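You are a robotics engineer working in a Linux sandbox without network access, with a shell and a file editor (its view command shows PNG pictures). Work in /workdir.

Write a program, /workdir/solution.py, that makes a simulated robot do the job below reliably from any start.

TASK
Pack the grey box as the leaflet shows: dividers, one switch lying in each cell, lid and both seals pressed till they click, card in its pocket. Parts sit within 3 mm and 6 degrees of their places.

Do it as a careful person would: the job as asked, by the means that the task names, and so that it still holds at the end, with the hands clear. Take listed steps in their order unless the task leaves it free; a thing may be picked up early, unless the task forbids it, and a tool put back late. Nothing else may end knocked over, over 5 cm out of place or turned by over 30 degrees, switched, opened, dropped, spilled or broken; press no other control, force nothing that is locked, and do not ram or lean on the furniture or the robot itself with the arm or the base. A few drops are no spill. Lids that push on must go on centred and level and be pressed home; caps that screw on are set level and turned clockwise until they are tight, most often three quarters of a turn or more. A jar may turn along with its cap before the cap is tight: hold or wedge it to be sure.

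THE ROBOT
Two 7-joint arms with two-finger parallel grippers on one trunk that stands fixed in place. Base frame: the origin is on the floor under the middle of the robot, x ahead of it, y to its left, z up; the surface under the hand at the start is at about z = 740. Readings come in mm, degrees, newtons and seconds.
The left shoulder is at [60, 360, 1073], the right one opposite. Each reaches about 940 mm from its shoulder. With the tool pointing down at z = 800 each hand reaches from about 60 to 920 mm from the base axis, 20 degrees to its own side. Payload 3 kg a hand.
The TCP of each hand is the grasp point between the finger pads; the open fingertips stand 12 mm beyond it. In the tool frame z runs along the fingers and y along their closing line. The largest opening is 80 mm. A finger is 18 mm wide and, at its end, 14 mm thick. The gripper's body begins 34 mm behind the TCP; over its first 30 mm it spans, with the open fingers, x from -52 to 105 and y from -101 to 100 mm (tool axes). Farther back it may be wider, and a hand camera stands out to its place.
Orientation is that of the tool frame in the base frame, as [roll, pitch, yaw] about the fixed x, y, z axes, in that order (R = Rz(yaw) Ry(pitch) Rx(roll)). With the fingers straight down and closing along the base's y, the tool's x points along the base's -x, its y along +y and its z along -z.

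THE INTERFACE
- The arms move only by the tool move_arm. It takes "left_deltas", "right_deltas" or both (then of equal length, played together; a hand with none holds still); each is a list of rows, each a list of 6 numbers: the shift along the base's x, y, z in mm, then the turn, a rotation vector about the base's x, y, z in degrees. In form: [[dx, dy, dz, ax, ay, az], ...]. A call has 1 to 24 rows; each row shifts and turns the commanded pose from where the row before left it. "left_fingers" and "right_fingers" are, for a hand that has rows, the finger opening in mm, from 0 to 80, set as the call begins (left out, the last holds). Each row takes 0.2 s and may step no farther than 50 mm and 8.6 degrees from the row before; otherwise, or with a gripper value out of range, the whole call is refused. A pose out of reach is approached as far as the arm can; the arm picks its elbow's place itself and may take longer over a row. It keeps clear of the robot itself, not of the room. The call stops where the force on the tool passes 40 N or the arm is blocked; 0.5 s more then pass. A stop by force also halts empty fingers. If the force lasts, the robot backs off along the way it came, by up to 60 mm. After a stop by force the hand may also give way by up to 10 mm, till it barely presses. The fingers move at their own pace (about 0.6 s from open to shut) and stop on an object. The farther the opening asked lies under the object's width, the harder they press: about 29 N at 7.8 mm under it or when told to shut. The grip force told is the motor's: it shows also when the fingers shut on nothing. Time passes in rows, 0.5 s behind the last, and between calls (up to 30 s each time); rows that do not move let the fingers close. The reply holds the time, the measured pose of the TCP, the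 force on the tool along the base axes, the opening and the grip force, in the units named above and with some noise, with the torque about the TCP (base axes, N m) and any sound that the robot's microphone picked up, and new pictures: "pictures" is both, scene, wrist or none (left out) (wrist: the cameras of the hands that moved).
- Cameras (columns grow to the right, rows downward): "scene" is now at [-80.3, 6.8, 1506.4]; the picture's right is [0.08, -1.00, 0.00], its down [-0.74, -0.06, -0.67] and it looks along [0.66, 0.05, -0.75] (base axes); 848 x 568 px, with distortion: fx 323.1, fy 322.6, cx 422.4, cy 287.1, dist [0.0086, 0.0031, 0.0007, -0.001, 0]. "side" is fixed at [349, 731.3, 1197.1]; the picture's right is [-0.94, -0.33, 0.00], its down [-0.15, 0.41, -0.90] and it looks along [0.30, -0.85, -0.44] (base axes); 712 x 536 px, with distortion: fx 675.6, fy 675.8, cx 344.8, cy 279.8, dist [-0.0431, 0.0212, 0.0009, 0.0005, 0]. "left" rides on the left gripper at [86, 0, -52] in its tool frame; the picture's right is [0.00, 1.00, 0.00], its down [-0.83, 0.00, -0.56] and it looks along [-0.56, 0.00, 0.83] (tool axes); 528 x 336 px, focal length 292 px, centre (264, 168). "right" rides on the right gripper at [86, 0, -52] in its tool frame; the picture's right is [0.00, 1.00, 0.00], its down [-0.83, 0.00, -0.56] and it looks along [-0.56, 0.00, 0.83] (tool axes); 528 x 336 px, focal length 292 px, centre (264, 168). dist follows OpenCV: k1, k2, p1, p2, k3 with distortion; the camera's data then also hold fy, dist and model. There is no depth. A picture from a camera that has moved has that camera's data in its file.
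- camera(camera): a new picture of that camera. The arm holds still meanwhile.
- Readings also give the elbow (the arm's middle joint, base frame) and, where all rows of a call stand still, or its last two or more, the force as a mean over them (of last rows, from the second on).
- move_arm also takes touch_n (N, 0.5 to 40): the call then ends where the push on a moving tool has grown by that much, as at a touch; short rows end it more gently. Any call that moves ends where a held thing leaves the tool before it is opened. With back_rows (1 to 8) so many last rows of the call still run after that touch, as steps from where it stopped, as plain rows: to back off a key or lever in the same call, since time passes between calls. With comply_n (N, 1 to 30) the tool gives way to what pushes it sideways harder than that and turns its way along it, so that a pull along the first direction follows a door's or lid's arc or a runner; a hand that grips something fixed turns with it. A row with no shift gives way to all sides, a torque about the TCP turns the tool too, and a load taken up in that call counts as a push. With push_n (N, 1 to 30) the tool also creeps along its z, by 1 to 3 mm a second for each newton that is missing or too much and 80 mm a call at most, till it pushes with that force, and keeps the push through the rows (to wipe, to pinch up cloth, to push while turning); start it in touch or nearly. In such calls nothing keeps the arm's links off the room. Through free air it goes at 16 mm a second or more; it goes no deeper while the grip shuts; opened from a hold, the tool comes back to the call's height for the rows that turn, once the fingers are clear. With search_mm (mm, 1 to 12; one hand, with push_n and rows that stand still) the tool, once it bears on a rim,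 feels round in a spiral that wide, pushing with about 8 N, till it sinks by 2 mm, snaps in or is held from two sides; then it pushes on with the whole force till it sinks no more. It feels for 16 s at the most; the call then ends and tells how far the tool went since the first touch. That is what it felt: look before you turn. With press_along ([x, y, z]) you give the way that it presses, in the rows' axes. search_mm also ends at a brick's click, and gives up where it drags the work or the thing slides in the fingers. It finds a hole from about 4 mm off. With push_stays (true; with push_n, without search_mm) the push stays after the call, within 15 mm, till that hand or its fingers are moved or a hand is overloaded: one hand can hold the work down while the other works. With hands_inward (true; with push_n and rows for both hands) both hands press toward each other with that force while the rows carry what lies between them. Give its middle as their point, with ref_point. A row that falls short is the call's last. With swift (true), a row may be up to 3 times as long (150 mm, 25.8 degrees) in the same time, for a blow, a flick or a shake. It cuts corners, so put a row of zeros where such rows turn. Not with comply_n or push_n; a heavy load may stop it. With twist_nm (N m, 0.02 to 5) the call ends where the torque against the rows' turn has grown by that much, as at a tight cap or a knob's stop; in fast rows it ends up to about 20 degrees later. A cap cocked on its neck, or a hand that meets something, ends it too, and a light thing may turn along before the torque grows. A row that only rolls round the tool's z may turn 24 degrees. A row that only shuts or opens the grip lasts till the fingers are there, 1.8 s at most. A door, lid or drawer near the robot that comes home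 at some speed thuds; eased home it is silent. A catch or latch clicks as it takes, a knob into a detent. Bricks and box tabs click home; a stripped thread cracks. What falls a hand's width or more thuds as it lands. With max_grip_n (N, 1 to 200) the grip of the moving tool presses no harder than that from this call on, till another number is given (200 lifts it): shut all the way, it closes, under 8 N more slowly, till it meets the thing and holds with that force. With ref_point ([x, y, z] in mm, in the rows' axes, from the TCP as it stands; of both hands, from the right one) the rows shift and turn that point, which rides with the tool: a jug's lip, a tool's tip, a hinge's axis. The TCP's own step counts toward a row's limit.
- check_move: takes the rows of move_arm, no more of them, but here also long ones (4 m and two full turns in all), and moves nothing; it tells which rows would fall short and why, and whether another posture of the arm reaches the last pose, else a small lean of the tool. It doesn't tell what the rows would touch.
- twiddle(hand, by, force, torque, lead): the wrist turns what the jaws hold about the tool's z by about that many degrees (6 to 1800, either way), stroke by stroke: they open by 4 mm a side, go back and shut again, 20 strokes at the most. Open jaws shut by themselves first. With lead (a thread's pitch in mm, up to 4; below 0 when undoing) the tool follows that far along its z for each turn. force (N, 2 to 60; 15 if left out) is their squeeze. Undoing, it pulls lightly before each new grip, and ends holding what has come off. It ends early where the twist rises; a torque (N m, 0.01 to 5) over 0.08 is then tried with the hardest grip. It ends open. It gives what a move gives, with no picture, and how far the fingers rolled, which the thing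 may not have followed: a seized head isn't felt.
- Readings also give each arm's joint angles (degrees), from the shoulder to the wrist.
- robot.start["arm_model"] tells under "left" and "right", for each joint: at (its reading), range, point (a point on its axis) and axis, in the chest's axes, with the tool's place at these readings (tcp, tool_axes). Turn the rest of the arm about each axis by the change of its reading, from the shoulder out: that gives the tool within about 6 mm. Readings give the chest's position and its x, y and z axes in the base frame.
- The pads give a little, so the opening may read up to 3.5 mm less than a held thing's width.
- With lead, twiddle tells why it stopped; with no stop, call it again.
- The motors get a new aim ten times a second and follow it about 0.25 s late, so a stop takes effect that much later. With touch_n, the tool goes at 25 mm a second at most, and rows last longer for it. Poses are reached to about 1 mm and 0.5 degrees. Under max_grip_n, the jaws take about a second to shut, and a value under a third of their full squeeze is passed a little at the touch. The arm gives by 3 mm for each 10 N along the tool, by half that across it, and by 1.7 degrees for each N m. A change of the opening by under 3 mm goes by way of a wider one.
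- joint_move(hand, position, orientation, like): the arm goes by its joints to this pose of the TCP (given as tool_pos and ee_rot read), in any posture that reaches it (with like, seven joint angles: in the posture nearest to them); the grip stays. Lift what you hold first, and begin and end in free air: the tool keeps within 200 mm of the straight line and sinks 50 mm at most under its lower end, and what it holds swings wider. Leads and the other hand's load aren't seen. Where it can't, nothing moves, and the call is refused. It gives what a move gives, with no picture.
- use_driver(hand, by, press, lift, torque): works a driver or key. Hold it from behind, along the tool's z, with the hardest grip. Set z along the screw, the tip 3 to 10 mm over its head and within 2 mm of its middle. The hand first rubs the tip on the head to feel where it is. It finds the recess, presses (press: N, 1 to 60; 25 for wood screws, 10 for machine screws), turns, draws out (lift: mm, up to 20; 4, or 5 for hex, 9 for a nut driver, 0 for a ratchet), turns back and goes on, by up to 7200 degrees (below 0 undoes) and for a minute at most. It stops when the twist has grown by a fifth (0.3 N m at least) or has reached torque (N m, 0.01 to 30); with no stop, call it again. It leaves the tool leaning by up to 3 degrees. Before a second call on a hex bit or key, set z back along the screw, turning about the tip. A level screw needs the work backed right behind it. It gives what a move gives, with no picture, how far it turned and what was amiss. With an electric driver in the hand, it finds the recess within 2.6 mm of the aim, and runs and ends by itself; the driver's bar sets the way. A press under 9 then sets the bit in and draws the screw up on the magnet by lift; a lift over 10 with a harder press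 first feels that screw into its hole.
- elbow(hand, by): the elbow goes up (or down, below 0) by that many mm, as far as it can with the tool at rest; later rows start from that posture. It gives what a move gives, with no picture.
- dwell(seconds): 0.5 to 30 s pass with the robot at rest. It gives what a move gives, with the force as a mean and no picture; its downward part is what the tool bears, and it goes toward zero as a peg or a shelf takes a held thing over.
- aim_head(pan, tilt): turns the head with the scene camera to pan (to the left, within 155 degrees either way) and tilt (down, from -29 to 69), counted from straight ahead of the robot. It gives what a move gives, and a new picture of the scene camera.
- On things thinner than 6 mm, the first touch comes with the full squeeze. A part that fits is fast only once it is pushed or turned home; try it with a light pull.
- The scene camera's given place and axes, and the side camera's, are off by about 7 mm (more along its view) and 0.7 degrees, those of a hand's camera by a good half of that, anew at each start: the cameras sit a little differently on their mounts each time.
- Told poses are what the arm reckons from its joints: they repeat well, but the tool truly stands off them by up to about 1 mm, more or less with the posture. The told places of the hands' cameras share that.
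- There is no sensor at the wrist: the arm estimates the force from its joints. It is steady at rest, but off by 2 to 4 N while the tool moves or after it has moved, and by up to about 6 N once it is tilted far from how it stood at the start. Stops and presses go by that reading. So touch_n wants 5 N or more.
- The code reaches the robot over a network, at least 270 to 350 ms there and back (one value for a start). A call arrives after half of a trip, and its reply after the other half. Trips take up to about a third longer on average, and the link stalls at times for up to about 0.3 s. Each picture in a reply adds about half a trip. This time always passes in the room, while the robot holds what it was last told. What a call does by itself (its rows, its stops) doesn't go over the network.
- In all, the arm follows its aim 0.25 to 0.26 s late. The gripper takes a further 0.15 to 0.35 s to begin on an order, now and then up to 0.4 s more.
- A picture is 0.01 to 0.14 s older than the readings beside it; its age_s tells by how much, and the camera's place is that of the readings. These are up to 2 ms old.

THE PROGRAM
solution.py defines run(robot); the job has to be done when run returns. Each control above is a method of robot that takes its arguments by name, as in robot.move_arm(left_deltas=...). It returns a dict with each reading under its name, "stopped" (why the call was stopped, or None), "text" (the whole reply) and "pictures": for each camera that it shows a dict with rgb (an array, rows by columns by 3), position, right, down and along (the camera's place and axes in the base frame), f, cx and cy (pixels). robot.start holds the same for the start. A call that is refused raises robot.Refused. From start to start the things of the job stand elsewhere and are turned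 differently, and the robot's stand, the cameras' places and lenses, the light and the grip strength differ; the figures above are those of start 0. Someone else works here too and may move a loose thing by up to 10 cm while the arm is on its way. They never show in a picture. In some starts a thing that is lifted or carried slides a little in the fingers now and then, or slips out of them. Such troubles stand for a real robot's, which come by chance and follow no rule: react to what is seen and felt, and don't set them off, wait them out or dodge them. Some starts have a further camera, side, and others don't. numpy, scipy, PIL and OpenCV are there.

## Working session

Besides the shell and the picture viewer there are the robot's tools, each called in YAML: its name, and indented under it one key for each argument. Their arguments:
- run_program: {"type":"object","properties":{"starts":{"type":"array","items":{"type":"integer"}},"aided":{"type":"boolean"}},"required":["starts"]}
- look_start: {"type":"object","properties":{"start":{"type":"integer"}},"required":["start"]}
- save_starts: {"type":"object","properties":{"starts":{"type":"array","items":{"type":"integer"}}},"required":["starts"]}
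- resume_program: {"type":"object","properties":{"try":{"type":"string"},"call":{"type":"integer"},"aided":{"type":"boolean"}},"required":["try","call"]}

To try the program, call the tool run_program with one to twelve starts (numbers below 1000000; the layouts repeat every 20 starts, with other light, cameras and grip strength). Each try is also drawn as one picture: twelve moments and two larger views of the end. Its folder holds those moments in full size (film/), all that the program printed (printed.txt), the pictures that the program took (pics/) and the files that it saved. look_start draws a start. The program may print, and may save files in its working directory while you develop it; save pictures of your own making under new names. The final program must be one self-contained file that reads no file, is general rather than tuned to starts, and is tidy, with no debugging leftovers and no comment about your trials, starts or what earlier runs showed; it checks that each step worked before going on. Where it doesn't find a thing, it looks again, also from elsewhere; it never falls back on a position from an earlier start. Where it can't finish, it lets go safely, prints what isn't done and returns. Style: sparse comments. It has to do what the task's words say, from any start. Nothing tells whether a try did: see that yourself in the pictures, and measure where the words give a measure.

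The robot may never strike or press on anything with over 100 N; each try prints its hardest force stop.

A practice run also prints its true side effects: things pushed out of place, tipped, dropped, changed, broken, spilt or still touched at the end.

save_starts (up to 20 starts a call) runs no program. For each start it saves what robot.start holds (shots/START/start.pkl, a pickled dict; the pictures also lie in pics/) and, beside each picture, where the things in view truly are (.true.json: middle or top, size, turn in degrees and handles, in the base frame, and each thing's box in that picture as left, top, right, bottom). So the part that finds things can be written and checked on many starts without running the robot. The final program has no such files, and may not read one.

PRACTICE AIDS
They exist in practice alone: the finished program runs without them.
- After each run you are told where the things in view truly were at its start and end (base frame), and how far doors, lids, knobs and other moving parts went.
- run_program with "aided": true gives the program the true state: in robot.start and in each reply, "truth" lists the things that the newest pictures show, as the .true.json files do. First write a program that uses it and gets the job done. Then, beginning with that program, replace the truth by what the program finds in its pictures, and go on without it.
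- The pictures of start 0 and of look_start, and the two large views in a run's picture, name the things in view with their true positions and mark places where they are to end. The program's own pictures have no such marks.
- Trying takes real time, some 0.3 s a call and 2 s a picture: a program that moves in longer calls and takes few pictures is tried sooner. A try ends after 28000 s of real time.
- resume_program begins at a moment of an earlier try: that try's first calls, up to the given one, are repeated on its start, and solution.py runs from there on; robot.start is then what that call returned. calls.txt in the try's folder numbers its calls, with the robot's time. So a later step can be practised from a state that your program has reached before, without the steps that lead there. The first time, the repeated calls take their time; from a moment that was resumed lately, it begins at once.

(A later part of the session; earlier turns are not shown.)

```bash
cd /workdir && cat src/f_bench.py
```

```text
# ---------------------------------------------------------------- what lies where

PALM = np.array([(x, y, -34) for x in (-32, -16, 0, 16, 32) for y in np.linspace(-101, 101, 21)]
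                + [(x, y, -34) for x in np.linspace(-52, 105, 17) for y in (-28, -14, 0, 14, 28)])
FINGER = np.array([(x, y, z) for x in (-9, -4.5, 0, 4.5, 9)
                   for y, z in ((0, TIP), (5, TIP), (10, TIP), (14.6, TIP), (18, -13), (23, -21), (28, -29))])


def hand_points(opening=None):
    """Points on the underside of the gripper's body, the camera and, given their opening, the fingers."""
    if opening is None:
        return PALM
    return np.vstack([PALM, FINGER + (0, opening / 2, 0), (FINGER + (0, opening / 2, 0)) * (1, -1, 1)])


class Bench:
    """The box, the loose parts and the free table, as the hands' cameras have seen them."""

    CELL, CORNER = 2.0, np.array([100.0, -620.0])
    UNSEEN, HIDDEN, TAKEN, FREE = range(4)

    def __init__(self, arms):
        self.arms = arms
        self.box, self.shell, self.rack = None, BOX, None
        self.loose, self.packed = [], []
        self.ground = np.dstack(np.meshgrid(np.arange(500), np.arange(620))) * self.CELL + self.CORNER
        self.sights = np.zeros(self.ground.shape[:2], np.uint8)

    def bodies(self, but=None):
        known = [(part.shape, part.pose) for part in self.loose if part is not but]
        known += [(part.shape, self.box @ part.place) for part in self.packed if part is not but]
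        return known + [(self.shell, self.box)] * (but is not self.shell) + [(RACK, self.rack)] * (self.rack is not None)

    def route(self, arm, goal, height=90):
        """The lowest way to the goal on which the hand keeps well above everything."""
        crowding, points = self.crowding(arm.load), hand_points(40 if arm.load else 80)
        for level in np.arange(height, 320, 25):
            way = arm.way(goal, level)
            if crowding(np.vstack([apply(raised(pose, -15), points) for pose in arm.path(*way[:2], 20)])) < 1:
                break
        return way

    def park(self, arm):
        place = upright(360, 480 * arm.sign, TABLE + 270)
        if norm(step_between(arm.aim, place)) > 5:
            arm.go(*arm.way(place, 260))

    def use(self, arm):
        self.park(self.arms[arm is self.arms[0]])

    def overlook(self, arm, x, y, height=300, heading=0.0):
        """A picture from high up that has the given point of the table near its middle."""
        self.use(arm)
        pose = shift(x, y, TABLE + height - 52) @ turn(z=heading) @ shift(86 - 0.55 * height) @ DOWN
        for _ in range(40):
            if arm.strain(pose) < 8:
                break
            out = (pose[:3, 3] - arm.shoulder)[:2]
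            pose = shift(*out / norm(out) * 15 * np.sign(500 - norm(out))) @ pose
        return arm.look(*arm.way(pose, height - 52), fingers=None if arm.load else 80)

    def spot(self, view, shape, rest, near, radius, blinds=()):
        """The fits of all things of this shape that the view shows, best first."""
        found = []
        tilt = 3 if shape is CARD else 0.5
        spread = (shape.radius / 20 + 1,) * 2 + (shape.radius / 25, tilt, tilt, 4)
        for score, pose in search(view, shape, rest, near, radius, blinds):
            if score > 0.35:
                ways = (pose, pose @ turn(z=180)) if shape is self.shell else (pose,)
                fit = max((Fit(view, shape, way, spread, [view.fingers, *blinds]) for way in ways), key=lambda f: f.evidence)
                found.append((fit.support + score / 2, fit))
        return [fit for merit, fit in sorted(found, key=lambda entry: -entry[0]) if merit > 1.08]

    def find_box(self):
        for x, y in ((610, -50), (520, -50), (720, -50), (600, 150), (600, -250)):
            view = self.overlook(self.arms[y < 0], x, y, 380)
            fits = self.spot(view, self.shell, np.eye(4), (x, y), 300)
            if fits:
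                self.box = shift(*view.onto(fits[0].pose[:3, 3], TABLE)) @ turn(z=yaw_of(fits[0].pose))
                return
        raise Trouble('the box was not found')

    def calibrate(self, arm):
        self.use(arm)
        fits = []
        for heading, height in ((0, 120), (-75, 140), (-150, 130), (-110, 120), (-35, 140), (40, 130)):
            pose = upright(*self.box[:2, 3], TABLE + height, heading * arm.sign)
            while arm.strain(pose) > 9:
                pose = shift(-10, 5 * arm.sign) @ pose
            view = arm.look(*arm.way(pose, 120), fingers=80)
            fit = Fit(view, BOX, self.box, (9, 9, 7, 0.4, 0.4, 1.5), [view.fingers])
            fit = Fit(view, BOX, fit.pose, (3, 3, 3, 0.5, 0.5, 0.5), [view.fingers])
            note('calib', fit.support, six_of(fit.pose), fit=fit)  # dev
            if fit.support > 0.65:
                fits.append(fit)
            else:
                fits = []
                self.find_box()
            if len(fits) == 3:
                self.box = calibrate(arm, fits)
                note('mount', six_of(inv(MOUNT) @ arm.mount), six_of(self.box))  # dev
                return [f.view for f in fits]
        raise Trouble('the box could not be measured')

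    def survey(self):
        self.find_box()
        views = []
        for arm in self.arms[::-1]:
            views += self.calibrate(arm)
            x, y = self.box[:2, 3] + (0, 20 + 160 * arm.sign)
            views += [self.overlook(arm, x + ahead, y) for ahead in (110, -30, -170)]
        self.find_rack(views)
        for view in views:
            for kind in (BOX_LID, DOOR_SWITCH, PUSH_SEAL):
                self.discover(view, kind)
        for view in views:
            self.chart(view)

    def parts(self, kind):
        return [part for part in self.loose if part.kind is kind]

    def discover(self, view, kind):
        """Adds the parts of this kind that the view shows and that are not yet known."""
        for fit in self.spot(view, kind.shape, np.eye(4), *view.field, self.bodies()):
            part = Part(kind, fit.pose)
            if all(norm(part.middle - other.middle) > kind.shape.radius for other in self.parts(kind)):
                note('found', kind.name, fit.support, six_of(fit.pose), fit=fit)  # dev
                self.loose.append(part)

    def find_rack(self, views):
        """The dividers stand in a row behind the card."""
        fits = []
        for view in views:
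            for near in view.blobs('pink', TABLE + 30):
                for _, pose in search(view, CARD, shift(z=3), near, 25)[:1]:
                    fits += [Fit(view, FULL_RACK, raised(pose, -3) @ turn(z=yaw), (4, 4, 1, 0.5, 0.5, 4),
                                 [view.fingers, *self.bodies()]) for yaw in (0, 180)]
        best = max(fits, key=lambda fit: fit.evidence, default=None)
        note('rack', [(round(f.support, 2), f.count) for f in fits])  # dev
        if not best or best.support < 0.6:
            raise Trouble('the rack was not found')
        self.rack = shift(*best.pose[:2, 3], TABLE) @ turn(z=yaw_of(best.pose))
        kinds = {kind.shape: kind for kind in (KANBAN, SHORT_DIVIDER, LONG_DIVIDER)}
        self.loose += [Part(kinds[shape], self.rack @ shift(0, behind, 3)) for shape, behind in RACK_ROWS]

    def chart(self, view):
        """Notes where the view shows bare table, the yellow tape included."""
        pixels = view.project(np.insert(self.ground, 2, TABLE, axis=2))
        shown = ~view.covered([view.fingers])
        shown, known, blue, yellow = (sample(np.uint8(mask & shown), pixels, how=cv2.INTER_NEAREST) for mask in (
            shown, view.covered(self.bodies()), view.paints['blue'] > 0.5, view.paints['yellow'] > 0.5))
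        tape = yellow & ~known & cv2.morphologyEx(blue | known, cv2.MORPH_CLOSE, np.ones((13, 13)))
        free = cv2.morphologyEx(blue | tape, cv2.MORPH_CLOSE, np.ones((5, 5)))
        sights = np.select([free > 0, known > 0, shown > 0], [self.FREE, self.HIDDEN, self.TAKEN], self.UNSEEN)
        self.sights = np.maximum(self.sights, sights)

    def heights(self, but=None):
        """A map of how high things stand. What is not known or free is clutter, or at the back a sloping leaflet."""
        x, y = self.ground[..., 0], self.ground[:, 0, 1]
        foot = np.max(x * cv2.morphologyEx(np.uint8(self.sights == self.FREE), cv2.MORPH_OPEN, np.ones((7, 7))), axis=1)
        foot = np.maximum(foot, np.median(foot[abs(y - self.box[1, 3]) < 150]) - 50)[:, None]
        clutter = np.isin(self.sights, (self.UNSEEN, self.TAKEN))
        heights = np.float32(np.maximum(np.clip(1.75 * (x - foot), 0, 270), 45 * (clutter & (x < foot - 2))))
        solids = [apply(pose, solid.corners) for shape, pose in self.bodies(but) for solid in shape.solids]
        for corners in sorted(solids, key=lambda c: c[:, 2].max()):
            fill(heights, (corners[:, :2] - self.CORNER) / self.CELL, corners[:, 2].max() - TABLE)
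        return heights

    def clearings(self, part):
        """Points near the box where there is room to set the part down."""
        bare = np.uint8((self.heights(part) == 0) & (self.sights == self.FREE))
        roomy = cv2.distanceTransform(bare, cv2.DIST_L2, 5) * self.CELL > part.shape.radius + 10
        points = self.ground[::15, ::15][roomy[::15, ::15]]
        return points[np.argsort(norm(points - self.box[:2, 3]))[:60]]

    def crowding(self, but=None):
        """Gives a function that tells as a cost how near some points come to the things on the table."""
        heights = self.heights(but)
        layers = np.array([cv2.dilate(heights, cv2.getStructuringElement(cv2.MORPH_ELLIPSE, (size, size)))
                           for size in (1, 3, 5, 9)])

        def cost(points):
            column, row = np.clip(np.int32((points[:, :2] - self.CORNER) / self.CELL + 0.5), 0,
                                  np.array(heights.shape[::-1]) - 1).T
            depths = np.max(layers[:, row, column] + TABLE - points[:, 2], axis=1)
            return ramp(depths, -1.5, 0) @ (40, 10, 3, 1) + max(depths[0], 0)

        return cost

    def track(self, view, part):
        """Measures a loose part anew; tells whether it is still about where it was."""
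        blinds = [view.fingers, *self.bodies(part)]
        fit = Fit(view, part.shape, part.pose, (4, 4, 0.6, 0.3, 0.3, 3), blinds)
        note('track', part.kind.name, fit.support, fit.count, fit.x, fit=fit)  # dev
        if fit.support > 0.65:
            part.pose = fit.pose
        return fit.support > 0.65

    def track_box(self, view):
        fit = Fit(view, self.shell, self.box, (3, 3, 1, 0.15, 0.15, 1.5), [view.fingers, *self.bodies(self.shell)])
        note('box', fit.support, fit.count, fit.x, fit=fit)  # dev
        if fit.support > 0.6:
            self.box = shift(*apply(fit.pose, (0, 0, 40)) - (0, 0, 40)) @ turn(z=yaw_of(fit.pose))
        return fit.support > 0.6
```

```bash
cd /workdir && cat src/g_task.py; cat dev/logger.py dev/restore.py
```

```text
# ---------------------------------------------------------------- choosing a hand and a grasp

Plan = namedtuple('Plan', 'cost arm grasp width goal')
AWKWARD = 12


class Planner:
    """Weighs the ways to bring a part to one of the given places in the box."""

    def __init__(self, bench, part, places):
        self.bench, self.part, self.crowding = bench, part, bench.crowding(part)
        self.endings = [min((Plan(cost + self.effort(arm, bench.box @ place @ grasp), arm, grasp, width, place)
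                             for place in places), key=lambda plan: plan.cost)
                        for grasp, width, cost in part.kind.grasps for arm in bench.arms]

    def effort(self, arm, tool, opening=None):
        strain = arm.strain(tool)
        return strain if strain == np.inf else strain + self.crowding(apply(tool, hand_points(opening)))

    def at(self, pose, plans):
        """The plans, cheapest first, with the cost of taking or leaving the part at this pose added."""
        plans = [p._replace(cost=p.cost + self.effort(p.arm, pose @ p.grasp, p.width + 10)) for p in plans]
        return sorted((p for p in plans if p.cost < np.inf), key=lambda plan: plan.cost)

    def direct(self):
        return self.at(self.part.pose, self.endings)

    def detours(self):
        """Plans that set the part down on the table where it is easier to take."""
        holds = [Plan(cost, arm, grasp, width, None) for grasp, width, cost in self.part.kind.holds for arm in self.bench.arms]
        firsts = self.at(self.part.pose, holds)[:5]
        lasts = sorted(self.endings, key=lambda plan: plan.cost)[:2]
        best = {}
        for (x, y), yaw in itertools.product(self.bench.clearings(self.part), range(0, 360, 30)):
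            pose = shift(x, y, TABLE) @ turn(z=yaw)
            for last in self.at(pose, lasts)[:1]:
                for first in self.at(pose, firsts):
                    plan = first._replace(cost=first.cost + last.cost + norm((x, y) - self.part.middle[:2]) / 300, goal=pose)
                    key = plan.arm, plan.grasp.tobytes()
                    best[key] = min(best.get(key, plan), plan, key=lambda p: p.cost)
        return sorted(best.values(), key=lambda plan: plan.cost)


# ---------------------------------------------------------------- the job

CARRY = 62


class Packer:
    def __init__(self, robot):
        self.arms = [Arm(robot, 'left'), Arm(robot, 'right')]
        self.bench = Bench(self.arms)
        self.todo = [(name, kind, places) for name, kind, slots in LEAFLET for places in slots]

    def work(self):
        if self.bench.box is None:  # dev
            self.bench.survey()
        failures = 0
        while self.todo:
            try:
                self.advance()
            except Trouble as trouble:
                note('TROUBLE', trouble)  # dev
                failures += 1
                if failures > 6:
                    raise
                self.recover()

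    def advance(self):
        """Packs one part of the leaflet's present step, or brings it into a better place."""
        bench = self.bench
        name, kind, _ = self.todo[0]
        wanted = [entry for entry in self.todo if entry[1] is kind]
        if not bench.parts(kind):
            raise Trouble(f'no {kind.name} was found')
        planners = [[Planner(bench, part, places) for part in bench.parts(kind)] for _, _, places in wanted[:len(bench.parts(kind))]]
        costs = np.array([[min([plan.cost for plan in planner.direct()] + [AWKWARD + 5]) for planner in row] for row in planners])
        _, index, which = min((costs[i, j], i, j) for i, j in zip(*linear_sum_assignment(costs)) if wanted[i][0] == name)
        planner = planners[index][which]
        part = self.part = planner.part
        plans = [(plan, True) for plan in planner.direct()[:4]]
        if costs[index, which] > AWKWARD and len(kind.holds) > len(kind.grasps):
            plans += [(plan, False) for plan in planner.detours()]
        for plan, direct in sorted(plans, key=lambda entry: entry[0].cost):
            note('PLAN', kind.name, direct, plan.cost, plan.arm.side, six_of(part.pose)[[0, 1, 5]], six_of(plan.goal)[[0, 1, 5]], 'hold', plan.width, yaw_of(plan.grasp @ DOWN).round(), norm(lean_of(plan.grasp)).round())  # dev
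            bench.use(plan.arm)
            start, end = part.pose @ plan.grasp, (bench.box if direct else np.eye(4)) @ plan.goal @ plan.grasp
            if plan.arm.reaches(start @ shift(z=-70), start, raised(start, CARRY), raised(end, CARRY), end):
                break
        else:
            raise Trouble(f'a {kind.name} is out of reach')
        self.pick(plan, part)
        if direct:
            self.pack(plan.arm, part, plan.goal)
            del self.todo[index]
        else:
            self.set_down(plan.arm, part, plan.goal)

    def recover(self):
        bench, part = self.bench, self.part
        arm = min(self.arms, key=lambda a: norm(a.pose[:3, 3] - part.middle))
        if arm.load:
            self.set_down(arm, part, part.origin)
        view = bench.overlook(arm, *part.middle[:2])
        if part in bench.loose and not bench.track(view, part):
            bench.loose.remove(part)
        if not bench.track_box(view):
            bench.find_box()
        bench.discover(view, part.kind)

    def pick(self, plan, part):
        bench, arm, grasp = self.bench, plan.arm, plan.grasp
        above = part.pose @ grasp @ shift(z=-70)
        if part.kind in (SHORT_DIVIDER, LONG_DIVIDER, KANBAN):
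            above = min((upright(*part.middle + (0, 0, 85), arm.twist(above)[0] + aside) for aside in (70, -70)), key=arm.strain)
        view = arm.look(*bench.route(arm, above), fingers=80)
        if not bench.track(view, part):
            raise Trouble(f'a {part.kind.name} is not where it was')
        bench.chart(view)
        tool = part.pose @ grasp
        arm.go(tool @ shift(z=-70), tool @ shift(z=-45), fingers=plan.width + 10, rest=2)
        if arm.feel(tool @ shift(z=-15)) or arm.feel(tool):
            raise Trouble(f'the hand met something beside a {part.kind.name}')
        opening = arm.grip(0)
        note('   grip', opening, arm.force)  # dev
        if not max(plan.width - 2, plan.width / 4) < opening < plan.width + 1.5:
            arm.grip(opening + 10)
            raise Trouble(f'the fingers missed a {part.kind.name}')
        part.origin, part.grasp, part.width, arm.load = part.pose, inv(part.pose) @ arm.pose, plan.width, part
        arm.go(raised(arm.aim, 20), pace=7)

    def measure(self, view, part):
        fit = Fit(view, part.shape, view.tool @ inv(part.grasp), (1, 0.5, 0.3, 0.3, 1, 0.3), [view.fingers], view.tool @ shift(z=6))
        note('held', part.kind.name, fit.support, fit.count, fit.x, view.opening, fit=fit)  # dev
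        wide = Fit(view, part.shape, view.tool @ inv(part.grasp), (4, 0.5, 4, 0.3, 10, 0.3), [view.fingers], view.tool @ shift(z=6))
        note('  wide', wide.support, wide.count, wide.x)  # dev
        if wide.support > fit.support + 0.15 and part.kind in (DOOR_SWITCH, BOX_LID, PUSH_SEAL):
            fit = wide
        part.pose, part.grasp = fit.pose, inv(fit.pose) @ view.tool

    def carry(self, arm, part, goal):
        hover = raised(goal, arm.table + CARRY - goal[2, 3]) @ part.grasp
        view = arm.look(*self.bench.route(arm, hover, hover[2, 3] - arm.table), pace=30)
        self.measure(view, part)
        return view

    def lower(self, arm, part, goal, stages):
        """Gives how far above the goal the part came to a stop."""
        for height in stages:
            if arm.feel(raised(goal @ part.grasp, height)):
                break
        return (arm.pose - goal @ part.grasp)[2, 3]

    def set_down(self, arm, part, goal):
        self.carry(arm, part, goal)
        self.lower(arm, part, goal, (25, 12, -0.3))
        if part.kind in (SHORT_DIVIDER, LONG_DIVIDER):
            arm.press(12)
        arm.release()
        part.pose = goal
        arm.go(arm.aim @ shift(z=-40), pace=15)

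    def pack(self, arm, part, place):
        bench, kind = self.bench, part.kind
        seat = place @ shift(y=-1.7) @ turn(x=-6) @ shift(y=2.4) if kind is DOOR_SWITCH else place
        arm.clicked = False
        for offset in (0, 0, 0.9, -0.9):
            view = self.carry(arm, part, shift(x=-110 * (kind is BOX_LID)) @ bench.box @ seat)
            if not bench.track_box(view):
                raise Trouble('the box is not where it was')
            goal = bench.box @ seat @ shift(x=offset)
            if kind is BOX_LID:
                arm.go(raised(goal @ part.grasp, 28))
            gap = self.lower(arm, part, goal, kind.stages)
            note('   gap', gap)  # dev
            if gap < kind.slack:
                break
            arm.go(raised(arm.aim, 45 - gap), pace=8)
        else:
            raise Trouble(f'a {kind.name} does not go in')
        if kind in (SHORT_DIVIDER, LONG_DIVIDER):
            arm.press(12)
        if kind is BOX_LID:
            arm.press(25)
        view = arm.look()
        self.measure(view, part)
        bench.track_box(view)
        note('   in', six_of(inv(bench.box @ seat) @ part.pose))  # dev
        arm.release(2.8 if kind is DOOR_SWITCH else 8)
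        arm.go(arm.aim @ shift(z=-14), pace=7)
        if kind is PUSH_SEAL:
            arm.grip(0)
            arm.feel(raised(arm.aim, -13), force=6)
            if not arm.clicked:
                arm.press(14)
        arm.go(raised(arm.aim, 30), pace=15)
        view = arm.look(raised(bench.box @ place @ part.grasp, 90), fingers=80, rest=3)
        part.pose = bench.box @ place
        bench.loose.remove(part)
        if kind is BOX_LID:
            bench.shell, bench.packed = CLOSED_BOX, []
            bench.track_box(view)
            note('DONE', kind.name, arm.clicked)  # dev
            return
        part.place = place
        bench.packed.append(part)
        bench.track_box(view)
        bench.track(view, part)
        note('DONE', kind.name, arm.clicked, six_of(inv(bench.box @ place) @ part.pose))  # dev


def run(robot):
    Packer(robot).work()


# ---- development only
import pickle, time, traceback
np.set_printoptions(precision=2, suppress=True, linewidth=220)
LOG = []; FITS = []; NOTES = []
def note(*a, fit=None):
    NOTES.append(f'{len(LOG) - 1} ' + ' '.join(f'{x:.2f}' if isinstance(x, float) else str(x) for x in a))
    if fit is not None:
        name = [k for k, v in globals().items() if v is fit.shape]
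        FITS.append((fit.view.call, name[0] if name else None, fit.pose, fit.view.arm.mount, NOTES[-1]))
_vinit = View.__init__
def _vi(self, arm, picture):
    _vinit(self, arm, picture); self.call = len(LOG) - 1
View.__init__ = _vi
STATES = {}; _P = []
_pinit = Packer.__init__
def _pi(self, robot): _pinit(self, robot); _P.append(self)
Packer.__init__ = _pi
def _name(x): return [k for k, v in globals().items() if v is x and k.isupper()][0]
def _snapshot():
    if _P:
        P = _P[0]; b = P.bench; dump = lambda L: [(_name(p.kind), {k: v for k, v in vars(p).items() if k not in ('kind', 'shape')}) for p in L]
        STATES[len(LOG) - 1] = dict(box=b.box, rack=b.rack, arms=[(a.mount, a.table, a.aim) for a in P.arms], loads=[b.loose.index(a.load) if a.load in b.loose else None for a in P.arms], shell=_name(b.shell), todo=[(n, _name(k), p) for n, k, p in P.todo], loose=dump(b.loose), packed=dump(b.packed))
class Logged:
    def __init__(self, robot):
        self._r = robot; self.start = robot.start; self.Refused = robot.Refused
        self._keep('start', {}, robot.start)
    def _keep(self, name, kw, out):
        o = dict(out)
        o['pictures'] = {k: {**v, 'rgb': cv2.imencode('.png', v['rgb'])[1]} for k, v in (out.get('pictures') or {}).items()}
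        LOG.append((name, kw, o))
        extra = {k: v for k, v in out.items() if k not in self.start and k != 'truth' and 'mean force' not in k and 'joints allow' not in k and 'stopped in' not in k}
        if name != 'check_move' and (extra or out.get('stopped')): note('   !!', (out.get('stopped') or '').replace('the force on the tool changed by as much as was asked; the commanded pose now lies on the row\'s line, as far along as the tool got', 'touch'), extra or '')
    def __getattr__(self, name):
        def call(**kw):
            _snapshot()
            out = getattr(self._r, name)(**kw); self._keep(name, kw, out); return out
        return call
_run = run
def run(robot):
    t = time.process_time()
    try:
        _run(Logged(robot))
    except Exception:
        print(traceback.format_exc()[-700:])
    finally:
        _snapshot(); pickle.dump((STATES, _P and _P[0].bench.sights), open('states.pkl', 'wb'))
        pickle.dump((LOG, FITS), open('log.pkl', 'wb')); open('notes.txt', 'w').write('\n'.join(NOTES) + '\n')
        print('; '.join(n[:60] for n in NOTES if 'TROUBLE' in n).replace('TROUBLE ', '')[:600])
        print('cpu %.0f s, calls %d' % (time.process_time() - t, len(LOG)))


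def restore(P, d, call):
    S, free = pickle.load(open(f'/workdir/runs/{d}/states.pkl', 'rb')); s = S[call]; b = P.bench; b.box = s['box']; b.sights = free; b.rack = s.get('rack')
    for a, t in zip(P.arms, s['arms']): a.mount, a.table, a.aim = t
    def part(k, v):
        p = Part(globals()[k], None); vars(p).update(v); return p
    b.loose, b.packed = ([part(*x) for x in s[key]] for key in ('loose', 'packed'))
    b.shell = globals()[s['shell']]; P.todo = [(n, globals()[k], p) for n, k, p in s['todo']]
    for a, i in zip(P.arms, s['loads']): a.load = None if i is None else b.loose[i]
    return P
def _run(robot): experiment(restore(Packer(robot), *RESUME))
```

```bash
cd /workdir && cat dev/off.py dev/ed.py dev/score.py dev/show.py dev/n.sh dev/tr.py; ls runs | tail -30; nproc; free -g
```

```text
import sys,glob,pickle,json,time; sys.path.insert(0,'/workdir/dev')
for f in sorted(glob.glob('/workdir/src/*.py')): exec(compile(open(f).read(),f,'exec'))
from mont import mont
np.set_printoptions(precision=2,suppress=True,linewidth=200)
def truth(s): return json.load(open(f'/workdir/shots/{s%20}/pics/000_scene.true.json'))['things']
def tpose(s,name):
    return [shift(*t['centre'][:2],t['foot_top_z'][0])@turn(z=t['yaw'])@shift(0,6*('grey' in name)) for t in truth(s) if name in t['name']]
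class R: pass
def loadrun(d):
    LOG,FITS=pickle.load(open(f'/workdir/runs/{d}/log.pkl','rb'))
    r=R(); r.start=LOG[0][2]; arms={s:Arm(r,s) for s in('left','right')}; views={}
    class Lazy(dict):
        def __missing__(self,i):
            o=LOG[i][2]; s=[k for k in o['pictures'] if k in arms][0]; p=o['pictures'][s]; arms[s].read(o)
            rgb=cv2.imdecode(p['rgb'],1); v=View(arms[s],{**p,'rgb':rgb}); v.rgb=rgb; v.call=i; self[i]=v; return v
    idx=[i for i,(n,k,o) in enumerate(LOG) if i and o['pictures']]
    return LOG,FITS,arms,Lazy(),idx
def draw(v,objs,k=1,crop=None,txt=''):
    im=cv2.resize(v.rgb[:,:,::-1],None,fx=k,fy=k,interpolation=cv2.INTER_CUBIC)
    for sh,T in objs:
        idx=sh.edges_from(apply(inv(T),v.eye));P=apply(T,sh.point[idx])
        for u in (v.project(P)+.5)*k-.5:
            if abs(u).max()<5000: cv2.circle(im,(int(round(u[0]*4)),int(round(u[1]*4))),2,(0,255,0),-1,cv2.LINE_AA,2)
    if crop: im=im[crop[1]*k:crop[3]*k,crop[0]*k:crop[2]*k].copy()
    cv2.putText(im,f'{v.call} {txt}',(3,12),0,0.45,(255,0,255),1)
    return im
def note(*a,fit=None): print(*[f'{x:.2f}' if isinstance(x,float) else x for x in a])
class End(BaseException): pass
class Replay:
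    class Refused(Exception): pass
    def __init__(s,d,upto=10**9):
        s.LOG=pickle.load(open(f'/workdir/runs/{d}/log.pkl','rb'))[0]; s.i=0; s.upto=min(upto,len(s.LOG)-1); s.start=s.dec(0); global RP; RP=s; s.views={}
    def dec(s,i):
        o=dict(s.LOG[i][2]); o['pictures']={k:{**p,'rgb':cv2.imdecode(p['rgb'],1)} for k,p in o['pictures'].items()}; return o
    def __getattr__(s,name):
        def call(**kw):
            if s.i<s.upto and name=='check_move' and s.LOG[s.i+1][0]!=name: return {}
            s.i+=1
            while s.i<=s.upto and s.LOG[s.i][0]=='check_move'!=name: s.i+=1
            if s.i>s.upto or s.LOG[s.i][0]!=name: raise End()
            return s.dec(s.i)
        return call
RP=None
_vinit=View.__init__
def _vi(self,arm,picture):
    _vinit(self,arm,picture); self.rgb=picture['rgb']
    if RP: self.call=RP.i; RP.views[RP.i]=self
View.__init__=_vi
def replay(d,upto=10**9,quiet=True):
    global note
    n=note
    if quiet: note=lambda *a,**k:None
    r=Replay(d,upto); P=Packer(r)
    try: P.work()
    except End: pass
    except Exception as e: print('replay ended',repr(e))
    note=n
    return P,r.views
def state(d,call=None):
    S,free=pickle.load(open(f'/workdir/runs/{d}/states.pkl','rb'))
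    if call is None: call=min(k for k in S if len(S[k]['loose']))
    exec(open('/workdir/dev/restore.py').read(),globals())
    return restore(Packer(Replay(d)),d,call)
def hmap(b):
    h=b.heights(); return cv2.applyColorMap(np.uint8(np.clip(h.T[::-1,::-1]*3,0,255)),cv2.COLORMAP_JET)
import re
def sub(f,a,b):
    p='/workdir/src/'+f; s=open(p).read(); assert s.count(a)==1,(f,a,s.count(a)); open(p,'w').write(s.replace(a,b))
def redef(f,name,text):
    """replace a def/class (any indent) by text"""
    p='/workdir/src/'+f; L=open(p).read().split('\n')
    I=[i for i,l in enumerate(L) if re.match(r'\s*(def|class) '+name+r'\b',l)]; assert len(I)==1,(name,I)
    i=I[0]; ind=len(L[i])-len(L[i].lstrip()); j=i+1
    while j<len(L) and (not L[j].strip() or len(L[j])-len(L[j].lstrip())>ind): j+=1
    while not L[j-1].strip(): j-=1
    new=text.strip('\n').split('\n') if text.strip() else []
    if not new:
        while not L[i-1].strip(): i-=1
    open(p,'w').write('\n'.join(L[:i]+new+L[j:]))
# score.py runprefix : end state (aided runs), moved things and slides from the logged truth
from off import *
def P(t): return shift(*t['centre'])@turn(z=t['yaw'])
for p in sorted(glob.glob(f'/workdir/runs/{sys.argv[1]}*')):
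    LOG=pickle.load(open(p+'/log.pkl','rb'))[0]; T=[o.get('truth') for n,k,o in LOG]; print('==',p.split('/')[-1],len(LOG),'calls')
    N=open(p+'/notes.txt').read().split('\n'); print('  done',sum('DONE' in n for n in N),'clicks',sum('DONE' in n and 'True' in n for n in N),'detours',sum('PLAN' in n and 'False' in n for n in N))
    for tr in T[::-1]:
        sw=[t for t in tr or [] if 'finished' in t['name']]; bx=[t for t in tr or [] if 'grey' in t['name']]
        if len(sw)==6 and bx:
            B=P(bx[0])@shift(y=6); e=np.array([six_of(inv(B)@P(t))[[0,1,5]].tolist()+[t['tilt']] for t in sw]); e[:,0]=wrap(e[:,0],64.33); e[:,1]-=np.sign(e[:,1])*28.25
            print('  switches x',e[:,0].round(1),'y',e[:,1].round(1),'yaw',e[:,2].round(),'tilt',e[:,3].max()); break
    for side in ('left','right'):
        last=None
        for i,(n,k,o) in enumerate(LOG):
            if not o.get('truth') or f'{side}_opening' not in o: continue
            if o[f'{side}_grip_force']>10 and o[f'{side}_opening']>0.3:
                r=R(); r.start=o; a=Arm(r,side); t=min(o['truth'],key=lambda t:norm(t['centre']-a.pose[:3,3])); rel=np.r_[apply(inv(a.pose),t['centre']),t.get('tilt',0)-norm(lean_of(a.pose))]
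                if last is not None and last[0]==t['name'] and (norm((rel-last[1])[:3])>1.9 or abs(rel[3]-last[1][3])>2.5): print('  slide',i,t['name'],(rel-last[1]).round(1),'z',round(a.pose[2,3]-740),[x for x in k if 'deltas' not in x])
                last=(t['name'],rel)
            else: last=None
# show.py run scale cols call...   draws logged fits
from off import *
d=sys.argv[1]; k=float(sys.argv[2]); cols=int(sys.argv[3]); LOG,FITS,arms,V,idx=loadrun(d); ims=[]
calls=[]
for a in sys.argv[4:]:
    if '-' in a: lo,hi=map(int,a.split('-')); calls+=[i for i in idx if lo<=i<=hi]
    else: calls.append(int(a))
for i in calls:
    v=V[i]; F=[f for f in FITS if f[0]==i and f[1]]
    if F: v.arm.mount=F[-1][3]
    ims.append(draw(v,[(globals()[f[1]],f[2]) for f in F],k))
mont(ims,'/workdir/pics/a.png',cols)
#!/bin/bash
awk -v a=$2 -v b=$3 '$1>=a && $1<=b' /workdir/runs/$1/notes.txt | grep -v 'hand): touch\| box [01]\.' | sed 's/  */ /g; s/; the commanded.*//' | cut -c1-140
# tr.py run from to name : per-call truth of things
import sys,pickle,numpy as np
L=pickle.load(open(f'/workdir/runs/{sys.argv[1]}/log.pkl','rb'))[0]
for i in range(int(sys.argv[2]),min(len(L),int(sys.argv[3])+1)):
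    n,k,o=L[i]; s=[x for x in('left','right') if x+'_deltas' in k]
    if n!='move_arm': continue
    s=s[0]; print(i,o['time_s'],o[s+'_tool_pos'],'F',o[s+'_wrist_force'][2],'o',o[s+'_opening'],o.get('heard',''),*[f"{[int(c) for c in t['centre']]} t{t['tilt']} {t['foot_top_z']}" for t in o.get('truth',[]) if sys.argv[4] in t['name'] and np.hypot(*(np.array(t['centre'][:2])-o[s+'_tool_pos'][:2]))<60])
006_start9
007_start0
007_start9
008_start8
009_start8
010_start8
011_start8
012_start8
013_start8
014_start8
015_start8
016_start8
017_start8
018_start8
019_start8
020_start8
021_start8
022_start0
022_start4
022_start8
023_start1
023_start2
023_start3
023_start4
023_start5
023_start6
023_start7
023_start8
024_start2
025_start2
2
               total        used        free      shared  buff/cache   available
Mem:               3           0           3           0           0           3
Swap:              0           0           0
```

View /workdir/start0/pics/000_side.png

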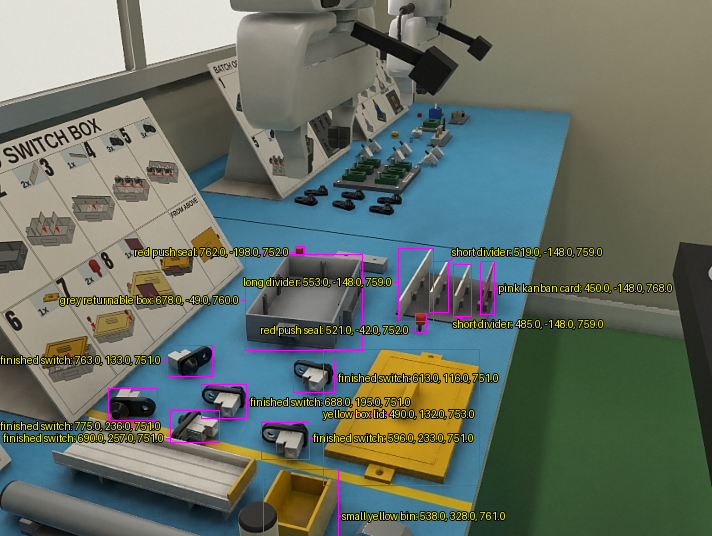

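```bash
cd /workdir && ls runs/004_start14/pics | grep png | tr '\n' ' '; cat dev/mont.py
```

```text
000_left.png 000_right.png 000_scene.png 000_side.png 005_right.png 007_right.png 009_right.png 012_right.png 017_right.png 019_right.png 021_right.png 024_right.png 026_right.png 028_right.png 031_right.png 034_right.png 037_right.png 039_right.png 043_right.png 045_right.png 047_right.png 050_right.png 052_right.png 055_right.png 057_right.png 059_right.png 062_right.png 067_left.png 070_left.png 072_left.png 075_left.png 079_left.png 081_left.png 085_left.png 087_left.png 091_left.png 093_left.png 096_left.png 098_left.png import sys,cv2,numpy as np
def mont(files,out,cols=3,scale=1.0,rot=False,crop=None):
    ims=[]
    for f in files:
        im=cv2.imread(f) if isinstance(f,str) else f
        if crop: im=im[crop[1]:crop[3],crop[0]:crop[2]]
        if rot: im=im[::-1,::-1]
        im=cv2.resize(im,None,fx=scale,fy=scale,interpolation=cv2.INTER_CUBIC)
        if isinstance(f,str): cv2.putText(im,f.split('/')[-1],(3,12),0,0.45,(0,255,0),1)
        ims.append(im)
    h=max(i.shape[0] for i in ims);w=max(i.shape[1] for i in ims)
    ims=[cv2.copyMakeBorder(i,0,h-i.shape[0],0,w-i.shape[1],0) for i in ims]
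    while len(ims)%cols: ims.append(np.zeros_like(ims[0]))
    cv2.imwrite(out,np.vstack([np.hstack(ims[i:i+cols]) for i in range(0,len(ims),cols)]))
if __name__=='__main__':
    mont(sys.argv[5:],sys.argv[1],int(sys.argv[2]),float(sys.argv[3]),int(sys.argv[4]))
```

```bash
cd /workdir && p=runs/004_start14/pics; python3 dev/mont.py pics/a.png 2 1.3 0 $p/055_right.png $p/059_right.png $p/062_right.png $p/087_left.png
```

```text
(no output)
```

View /workdir/pics/a.png

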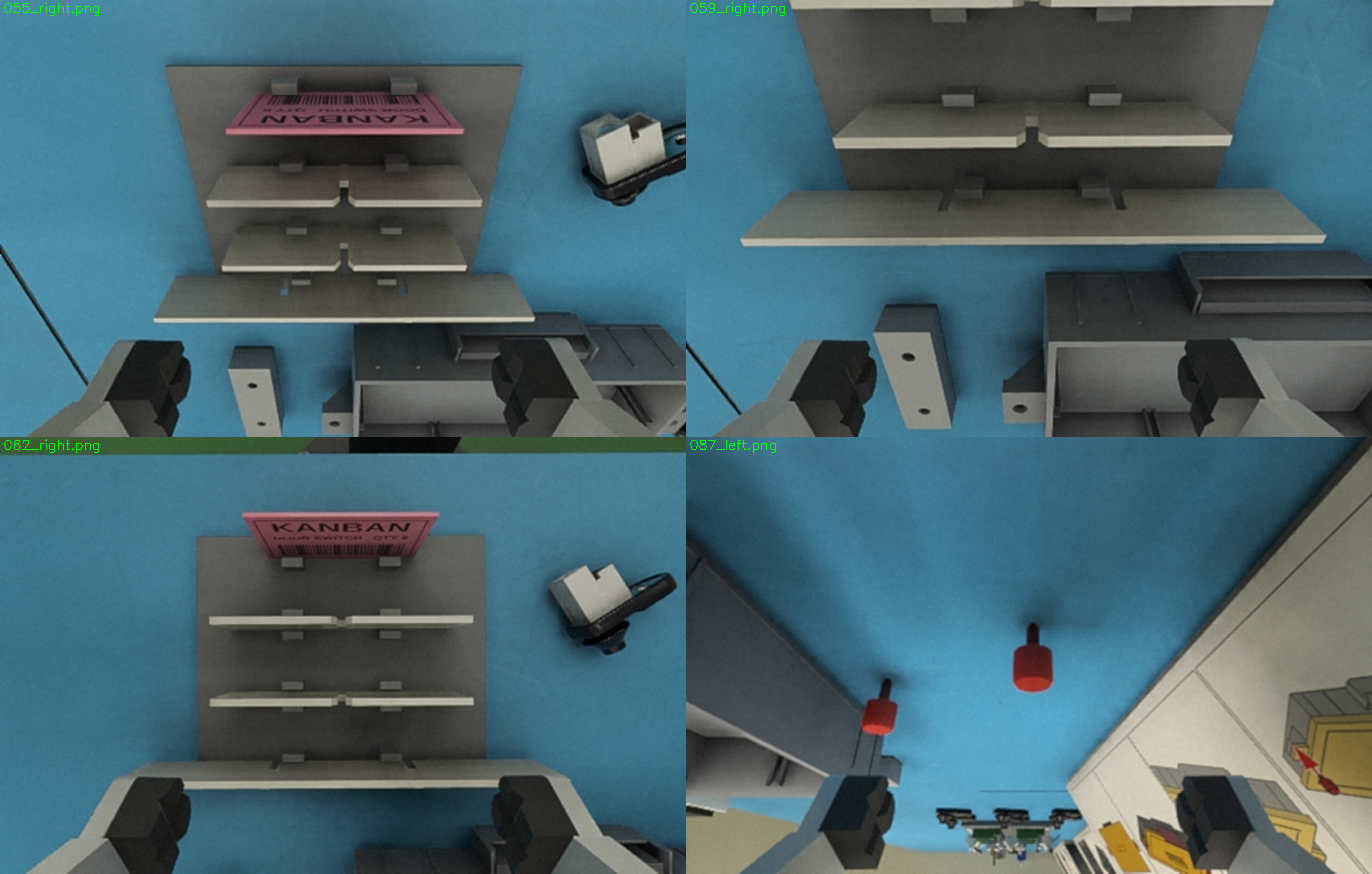

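```bash
cd /workdir && tail -32 solution.py; cat runs/025_start2/notes.txt | cut -c1-170 | head -50; grep -n "def pinches" -A8 dev/src_023/e_kinds.py; grep -n "Kind('" -A2 dev/src_023/e_kinds.py | cut -c1-170
```

```text
        o = dict(out)
        o['pictures'] = {k: {**v, 'rgb': cv2.imencode('.png', v['rgb'])[1]} for k, v in (out.get('pictures') or {}).items()}
        LOG.append((name, kw, o))
        extra = {k: v for k, v in out.items() if k not in self.start and k != 'truth' and 'mean force' not in k and 'joints allow' not in k and 'stopped in' not in k}
        if name != 'check_move' and (extra or out.get('stopped')): note('   !!', (out.get('stopped') or '').replace('the force on the tool changed by as much as was asked; the commanded pose now lies on the row\'s line, as far along as the tool got', 'touch'), extra or '')
    def __getattr__(self, name):
        def call(**kw):
            _snapshot()
            out = getattr(self._r, name)(**kw); self._keep(name, kw, out); return out
        return call
_run = run
def run(robot):
    t = time.process_time()
    try:
        _run(Logged(robot))
    except Exception:
        print(traceback.format_exc()[-700:])
    finally:
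        _snapshot(); pickle.dump((STATES, _P and _P[0].bench.sights), open('states.pkl', 'wb'))
        pickle.dump((LOG, FITS), open('log.pkl', 'wb')); open('notes.txt', 'w').write('\n'.join(NOTES) + '\n')
        print('; '.join(n[:60] for n in NOTES if 'TROUBLE' in n).replace('TROUBLE ', '')[:600])
        print('cpu %.0f s, calls %d' % (time.process_time() - t, len(LOG)))
def _run(robot):
    P = Packer(robot); a = P.arms[1]
    def say(f): r = LOG[-1][2]; print(f, r.get('heard'), a.pose[:3, 3], a.force, [(t['centre'][2], t['foot_top_z']) for t in r.get('truth', []) if 'lid' in t['name']])
    for f in (10, 20, 25, 28, 30):
        a.press(f); say(f)
    for k in range(3):
        if not a.clicked: a.read(robot.move_arm(right_deltas=[[0, 0, -0.9, 0, 0, 0], [0] * 6])); say('step')
    a.press(2); say(2)
    a.grip(25); say('open'); a.go(raised(a.aim, 30), pace=10); say('up')
def _snapshot(): pass
0    !! stopped in row 3 (right hand): touch 
1    press [574.  -97.  796.8] [-1.2  0.2 10. ] None
2    press [574.3 -97.1 796.7] [-4.9 -2.  19.7] None
3    press [574.5 -97.1 796.7] [-3.3 -2.2 21.8] None
4    !!  {'heard': 'snap'}
4    press [574.2 -97.1 795.5] [-6.9 -5.1 26.3] None
5    press [574.3 -97.  795.4] [-6.7 -2.9 27.9] None
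6    press [574.1 -97.5 795.5] [0.7 0.6 1.8] None
23:SHORT_DIVIDER = Kind('short divider', SHORT,
24-                     grips((-16, 0, 24), [0], STRAIGHT + LEANING[:2], 3) + grips((16, 0, 24), [180], STRAIGHT + LEANING[:2], 3),
25-                     [], (48, 39, 28, -3), 14)
26:LONG_DIVIDER = Kind('long divider', LONG,
27-                    grips((-12, 0, 24), [0], STRAIGHT, 3) + grips((12, 0, 24), [180], STRAIGHT, 3),
28-                    [], (48, 39, 28, -3), 14)
29:DOOR_SWITCH = Kind('switch', SWITCH,
30-                   grips((14.5, -6.1, 19), [0], STRAIGHT, 7.4) + grips((14.5, -6.1, 19), [180], STRAIGHT, 7.4, 3),
31-                   grips((14.5, -6.1, 19), [0, 180], LEANING, 7.4) + grips((-8.35, 10, 13), [90, -90], STRAIGHT + LEANING, 23.5, 1),
--
33:BOX_LID = Kind('lid', LID, grips((0, 0, 17), [0, 180], STRAIGHT, 9.8), [], (20, 10, -2), 7)
34:PUSH_SEAL = Kind('seal', SEAL, grips((0, 0, 21.5), range(0, 360, 15), STRAIGHT, 13.2),
35-                 grips((0, 0, 21.5), range(0, 360, 15), LEANING, 13.2), (28, 17, 4), 7)
36:KANBAN = Kind('card', CARD, grips((0, 0, 46), [0, 180], STRAIGHT, 1.5), [], (40, 28, 18, -4), 5)
37-
38-
```

```bash
cd /workdir && cat runs/024_start2/notes.txt | cut -c1-170 | head -30; grep -h "gap\|press\|DONE" runs/023_start1/notes.txt | cut -c1-150
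```

```text
0    !! stopped in row 3 (right hand): touch 
1    press [ 360.1  480.8 1003.1] [-0.2  1.7  4.1] None
2    press [360.2 480.5 985.5] [0.1 1.2 4.7] None
3    press [360.  480.4 964.3] [0.  1.6 5.4] None
4    press [359.7 480.5 941.5] [0.7 1.9 4.8] None
5    press [360.4 480.7 917.1] [-1.3  1.2  4.2] None
9    press [359.9 480.8 914.8] [-1.4 -0.2  2.8] None
28    gap 0.65
29    press [627.5 -46.4 774.4] [-3.1 -2.5 12.3] None
34 DONE short divider False [ 0.46 -0.18  0.49  0.06 -0.01 -0.18]
46    gap 0.18
47    press [ 631.5 -110.8  774.1] [-5.9 -2.3 12.2] None
52 DONE short divider False [ 0.24 -0.29  0.66  0.   -0.01  0.01]
64    gap 0.47
65    press [646.6 -89.6 774.1] [-2.2 -1.3 11.4] None
70 DONE long divider False [ 0.52  0.36  0.19 -0.   -0.    0.  ]
82    gap 0.02
87 DONE switch False [ 0.63  0.52 -0.37 -0.13  0.02 -0.21]
99    gap 0.26
104 DONE switch False [ 0.03  0.89  0.01 -0.12  0.06  0.08]
152    gap -0.19
157 DONE switch False [-0.54  0.78 -0.51 -0.14  0.05  0.29]
168    gap 0.85
173 DONE switch False [-1.74  2.05  0.01 -0.06 -0.05  0.85]
184    gap 1.02
189 DONE switch False [ 0.23  2.32 -0.04 -0.12  0.04  1.83]
203    gap 0.19
208 DONE switch False [-1.07  1.56 -0.4  -0.17  0.07  0.6 ]
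221    gap 0.59
222    press [643.3 -81.1 796.6] [-8.5 -4.2 23.2] None
227 DONE lid True
238    gap 4.36
245 DONE seal True [-0.48 -0.01 -0.41 -0.02  0.02  0.13]
256    gap 4.58
263 DONE seal True [-0.28  0.09  0.13 -0.02  0.03  0.14]
275    gap 8.76
281    gap 8.81
287    gap -0.08
292 DONE card False [ 0.39  0.93 -0.27 -0.06  0.02  0.05]
```

```bash
cd /workdir && dev/n.sh 023_start1 264 292; grep -n "def grips" -A6 dev/src_023/e_kinds.py; for i in 2 3 4 5 7 8; do grep -A40 "PLAN card" runs/023_start$i/notes.txt | grep "gap\|feel\|held\|track" | cut -c1-120; done
```

```text
265 track card 0.94 246 [-0.79 0.54 0.15 -0.13 0. 0.07]
269 grip 0.60 [ 2.7 0.9 -0.1]
271 held card 0.96 156 [-0.51 -1.12 -0.02 0.29 -0.54 -0.22] 0.60
271 wide 0.96 160 [ 1.04 -1.08 0.13 0.34 -3.9 -0.22]
275 feel True [-0.07 0.37 12.76 -0.08 -0.09 0.17] [-0.5 -1.1 0.3]
275 gap 8.76
277 held card 0.98 156 [ 0.06 -0.03 -0.05 0.06 -0.04 0. ] 0.60
277 wide 0.93 161 [ 2.94 -0.13 0.26 -0.12 6.25 0.02]
281 feel True [ 0.27 0.48 12.81 -0.03 -0.15 0.18] [-0.8 -0.5 -0.6]
281 gap 8.81
283 held card 0.96 156 [ 0.03 -0.02 -0.05 -0.17 -0. 0.05] 0.60
283 wide 0.93 162 [ 3.39 -0.08 0.6 -0.22 5.5 0.06]
287 feel True [ 0.27 0.1 3.92 0.18 -0.27 0.35] [-0.4 -0.4 0.6]
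287 gap -0.08
288 held card 0.71 156 [ 0.17 0. -0.01 0.48 0.16 -0.15] 0.60
288 wide 0.68 158 [ 1.27 0. 0.52 0.5 2.45 -0.21]
288 in [ 2.66 -0.38 0.73 0.89 -0.03 1.15]
292 track card 1.00 312 [ 0.19 -2.61 0.08 0.02 0.06 0.84]
292 DONE card False [ 0.39 0.93 -0.27 -0.06 0.02 0.05]
5:def grips(point, headings, pitches, width, cost=0.0):
6-    """Ways to pinch a point of a part, each as (tool pose in the part's frame, width between the pads, cost)."""
7-    return [(shift(*point) @ turn(z=heading) @ DOWN @ turn(y=pitch) @ shift(z=-6), width, cost + abs(pitch) / 6)
8-            for heading in headings for pitch in pitches]
9-
10-
11-class Kind:
241 track card 0.93 246 [-0.87  0.05 -0.32  0.01 -0.04  0.  ]
247 held card 1.00 156 [-0.7  -0.89 -0.01  0.04 -0.37  0.23] 0.80
251    feel True [ 0.18  0.33  2.98  0.58 -0.18 -0.01] [0.9 0.5 3. ]
251    gap -1.02
252 held card 0.73 156 [-0.36 -0.06  0.05  0.12 -0.37 -0.04] 0.80
256 track card 0.97 227 [ 3.14 -0.73 -0.12 -0.01  0.11 -0.36]
282 track card 0.80 246 [ 0.81 -0.1  -0.23  0.03 -0.08  0.1 ]
288 held card 0.90 229 [-0.64 -0.35 -0.06 -0.   -0.08 -0.11] 1.00
292    feel True [ 0.07  0.38  3.95 -0.18 -0.29  0.14] [ 0.7 -0.1  1.8]
292    gap -0.05
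293 held card 0.74 229 [ 0.01 -0.08  0.02  0.45 -0.05  0.36] 1.00
297 track card 0.97 313 [-0.15 -2.97 -0.07 -0.01 -0.26  0.04]
292 track card 0.89 246 [ 0.49 -0.42 -0.62 -0.04 -0.17 -0.22]
298 held card 0.95 232 [-0.08  0.91 -0.03 -0.16  0.31 -0.01] 0.60
302    feel True [ 0.74  0.45  1.99  0.17 -0.23 -0.02] [ 2.9 -0.2  1.7]
302    gap -2.01
303 held card 0.67 156 [ 0.08 -0.04  0.03 -0.34 -0.13  0.05] 0.60
307 track card 1.00 313 [ 0.88  1.18  0.09 -0.01 -0.31  0.25]
317 track card 0.78 246 [ 1.59  0.38 -0.53  0.07 -0.04  2.04]
323 held card 0.96 228 [-0.04 -0.04 -0.08  0.06  0.73 -0.07] 0.70
327    gap -2.25
328 held card 0.73 229 [ 0.01  0.12 -0.02 -0.06  0.15 -0.07] 0.70
332 track card 0.68 233 [-1.22 -3.05  0.    0.02  0.    0.48]
234 track card 0.76 244 [ 2.57 -0.87 -1.17 -0.16  0.15  0.33]
240 held card 0.85 227 [-0.3  -0.85 -0.08 -0.25  0.32 -0.25] 0.60
244    feel True [0.53 0.46 3.01 0.03 0.1  0.29] [1.8 0.4 1.2]
244    gap -0.99
245 held card 0.68 227 [-0.11 -0.11 -0.01  0.35 -0.06  0.31] 0.60
249 track card 0.96 235 [-1.83 -0.6  -0.02 -0.01  0.01 -0.01]
252 track card 0.90 248 [-0.78 -0.17  0.43 -0.15  0.04 -0.02]
258 held card 0.99 156 [-0.66 -0.59  0.04  0.21 -0.41 -0.15] 0.70
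262    feel True [ 0.53 -0.68  3.6   0.16 -0.27  0.14] [ 3.2 -0.2  2.5]
262    gap -0.40
263 held card 0.70 156 [-0.01 -0.01  0.04 -0.13 -0.27 -0.02] 0.70
267 track card 1.00 314 [-0.07 -1.34  0.08  0.02 -0.08  0.48]
```

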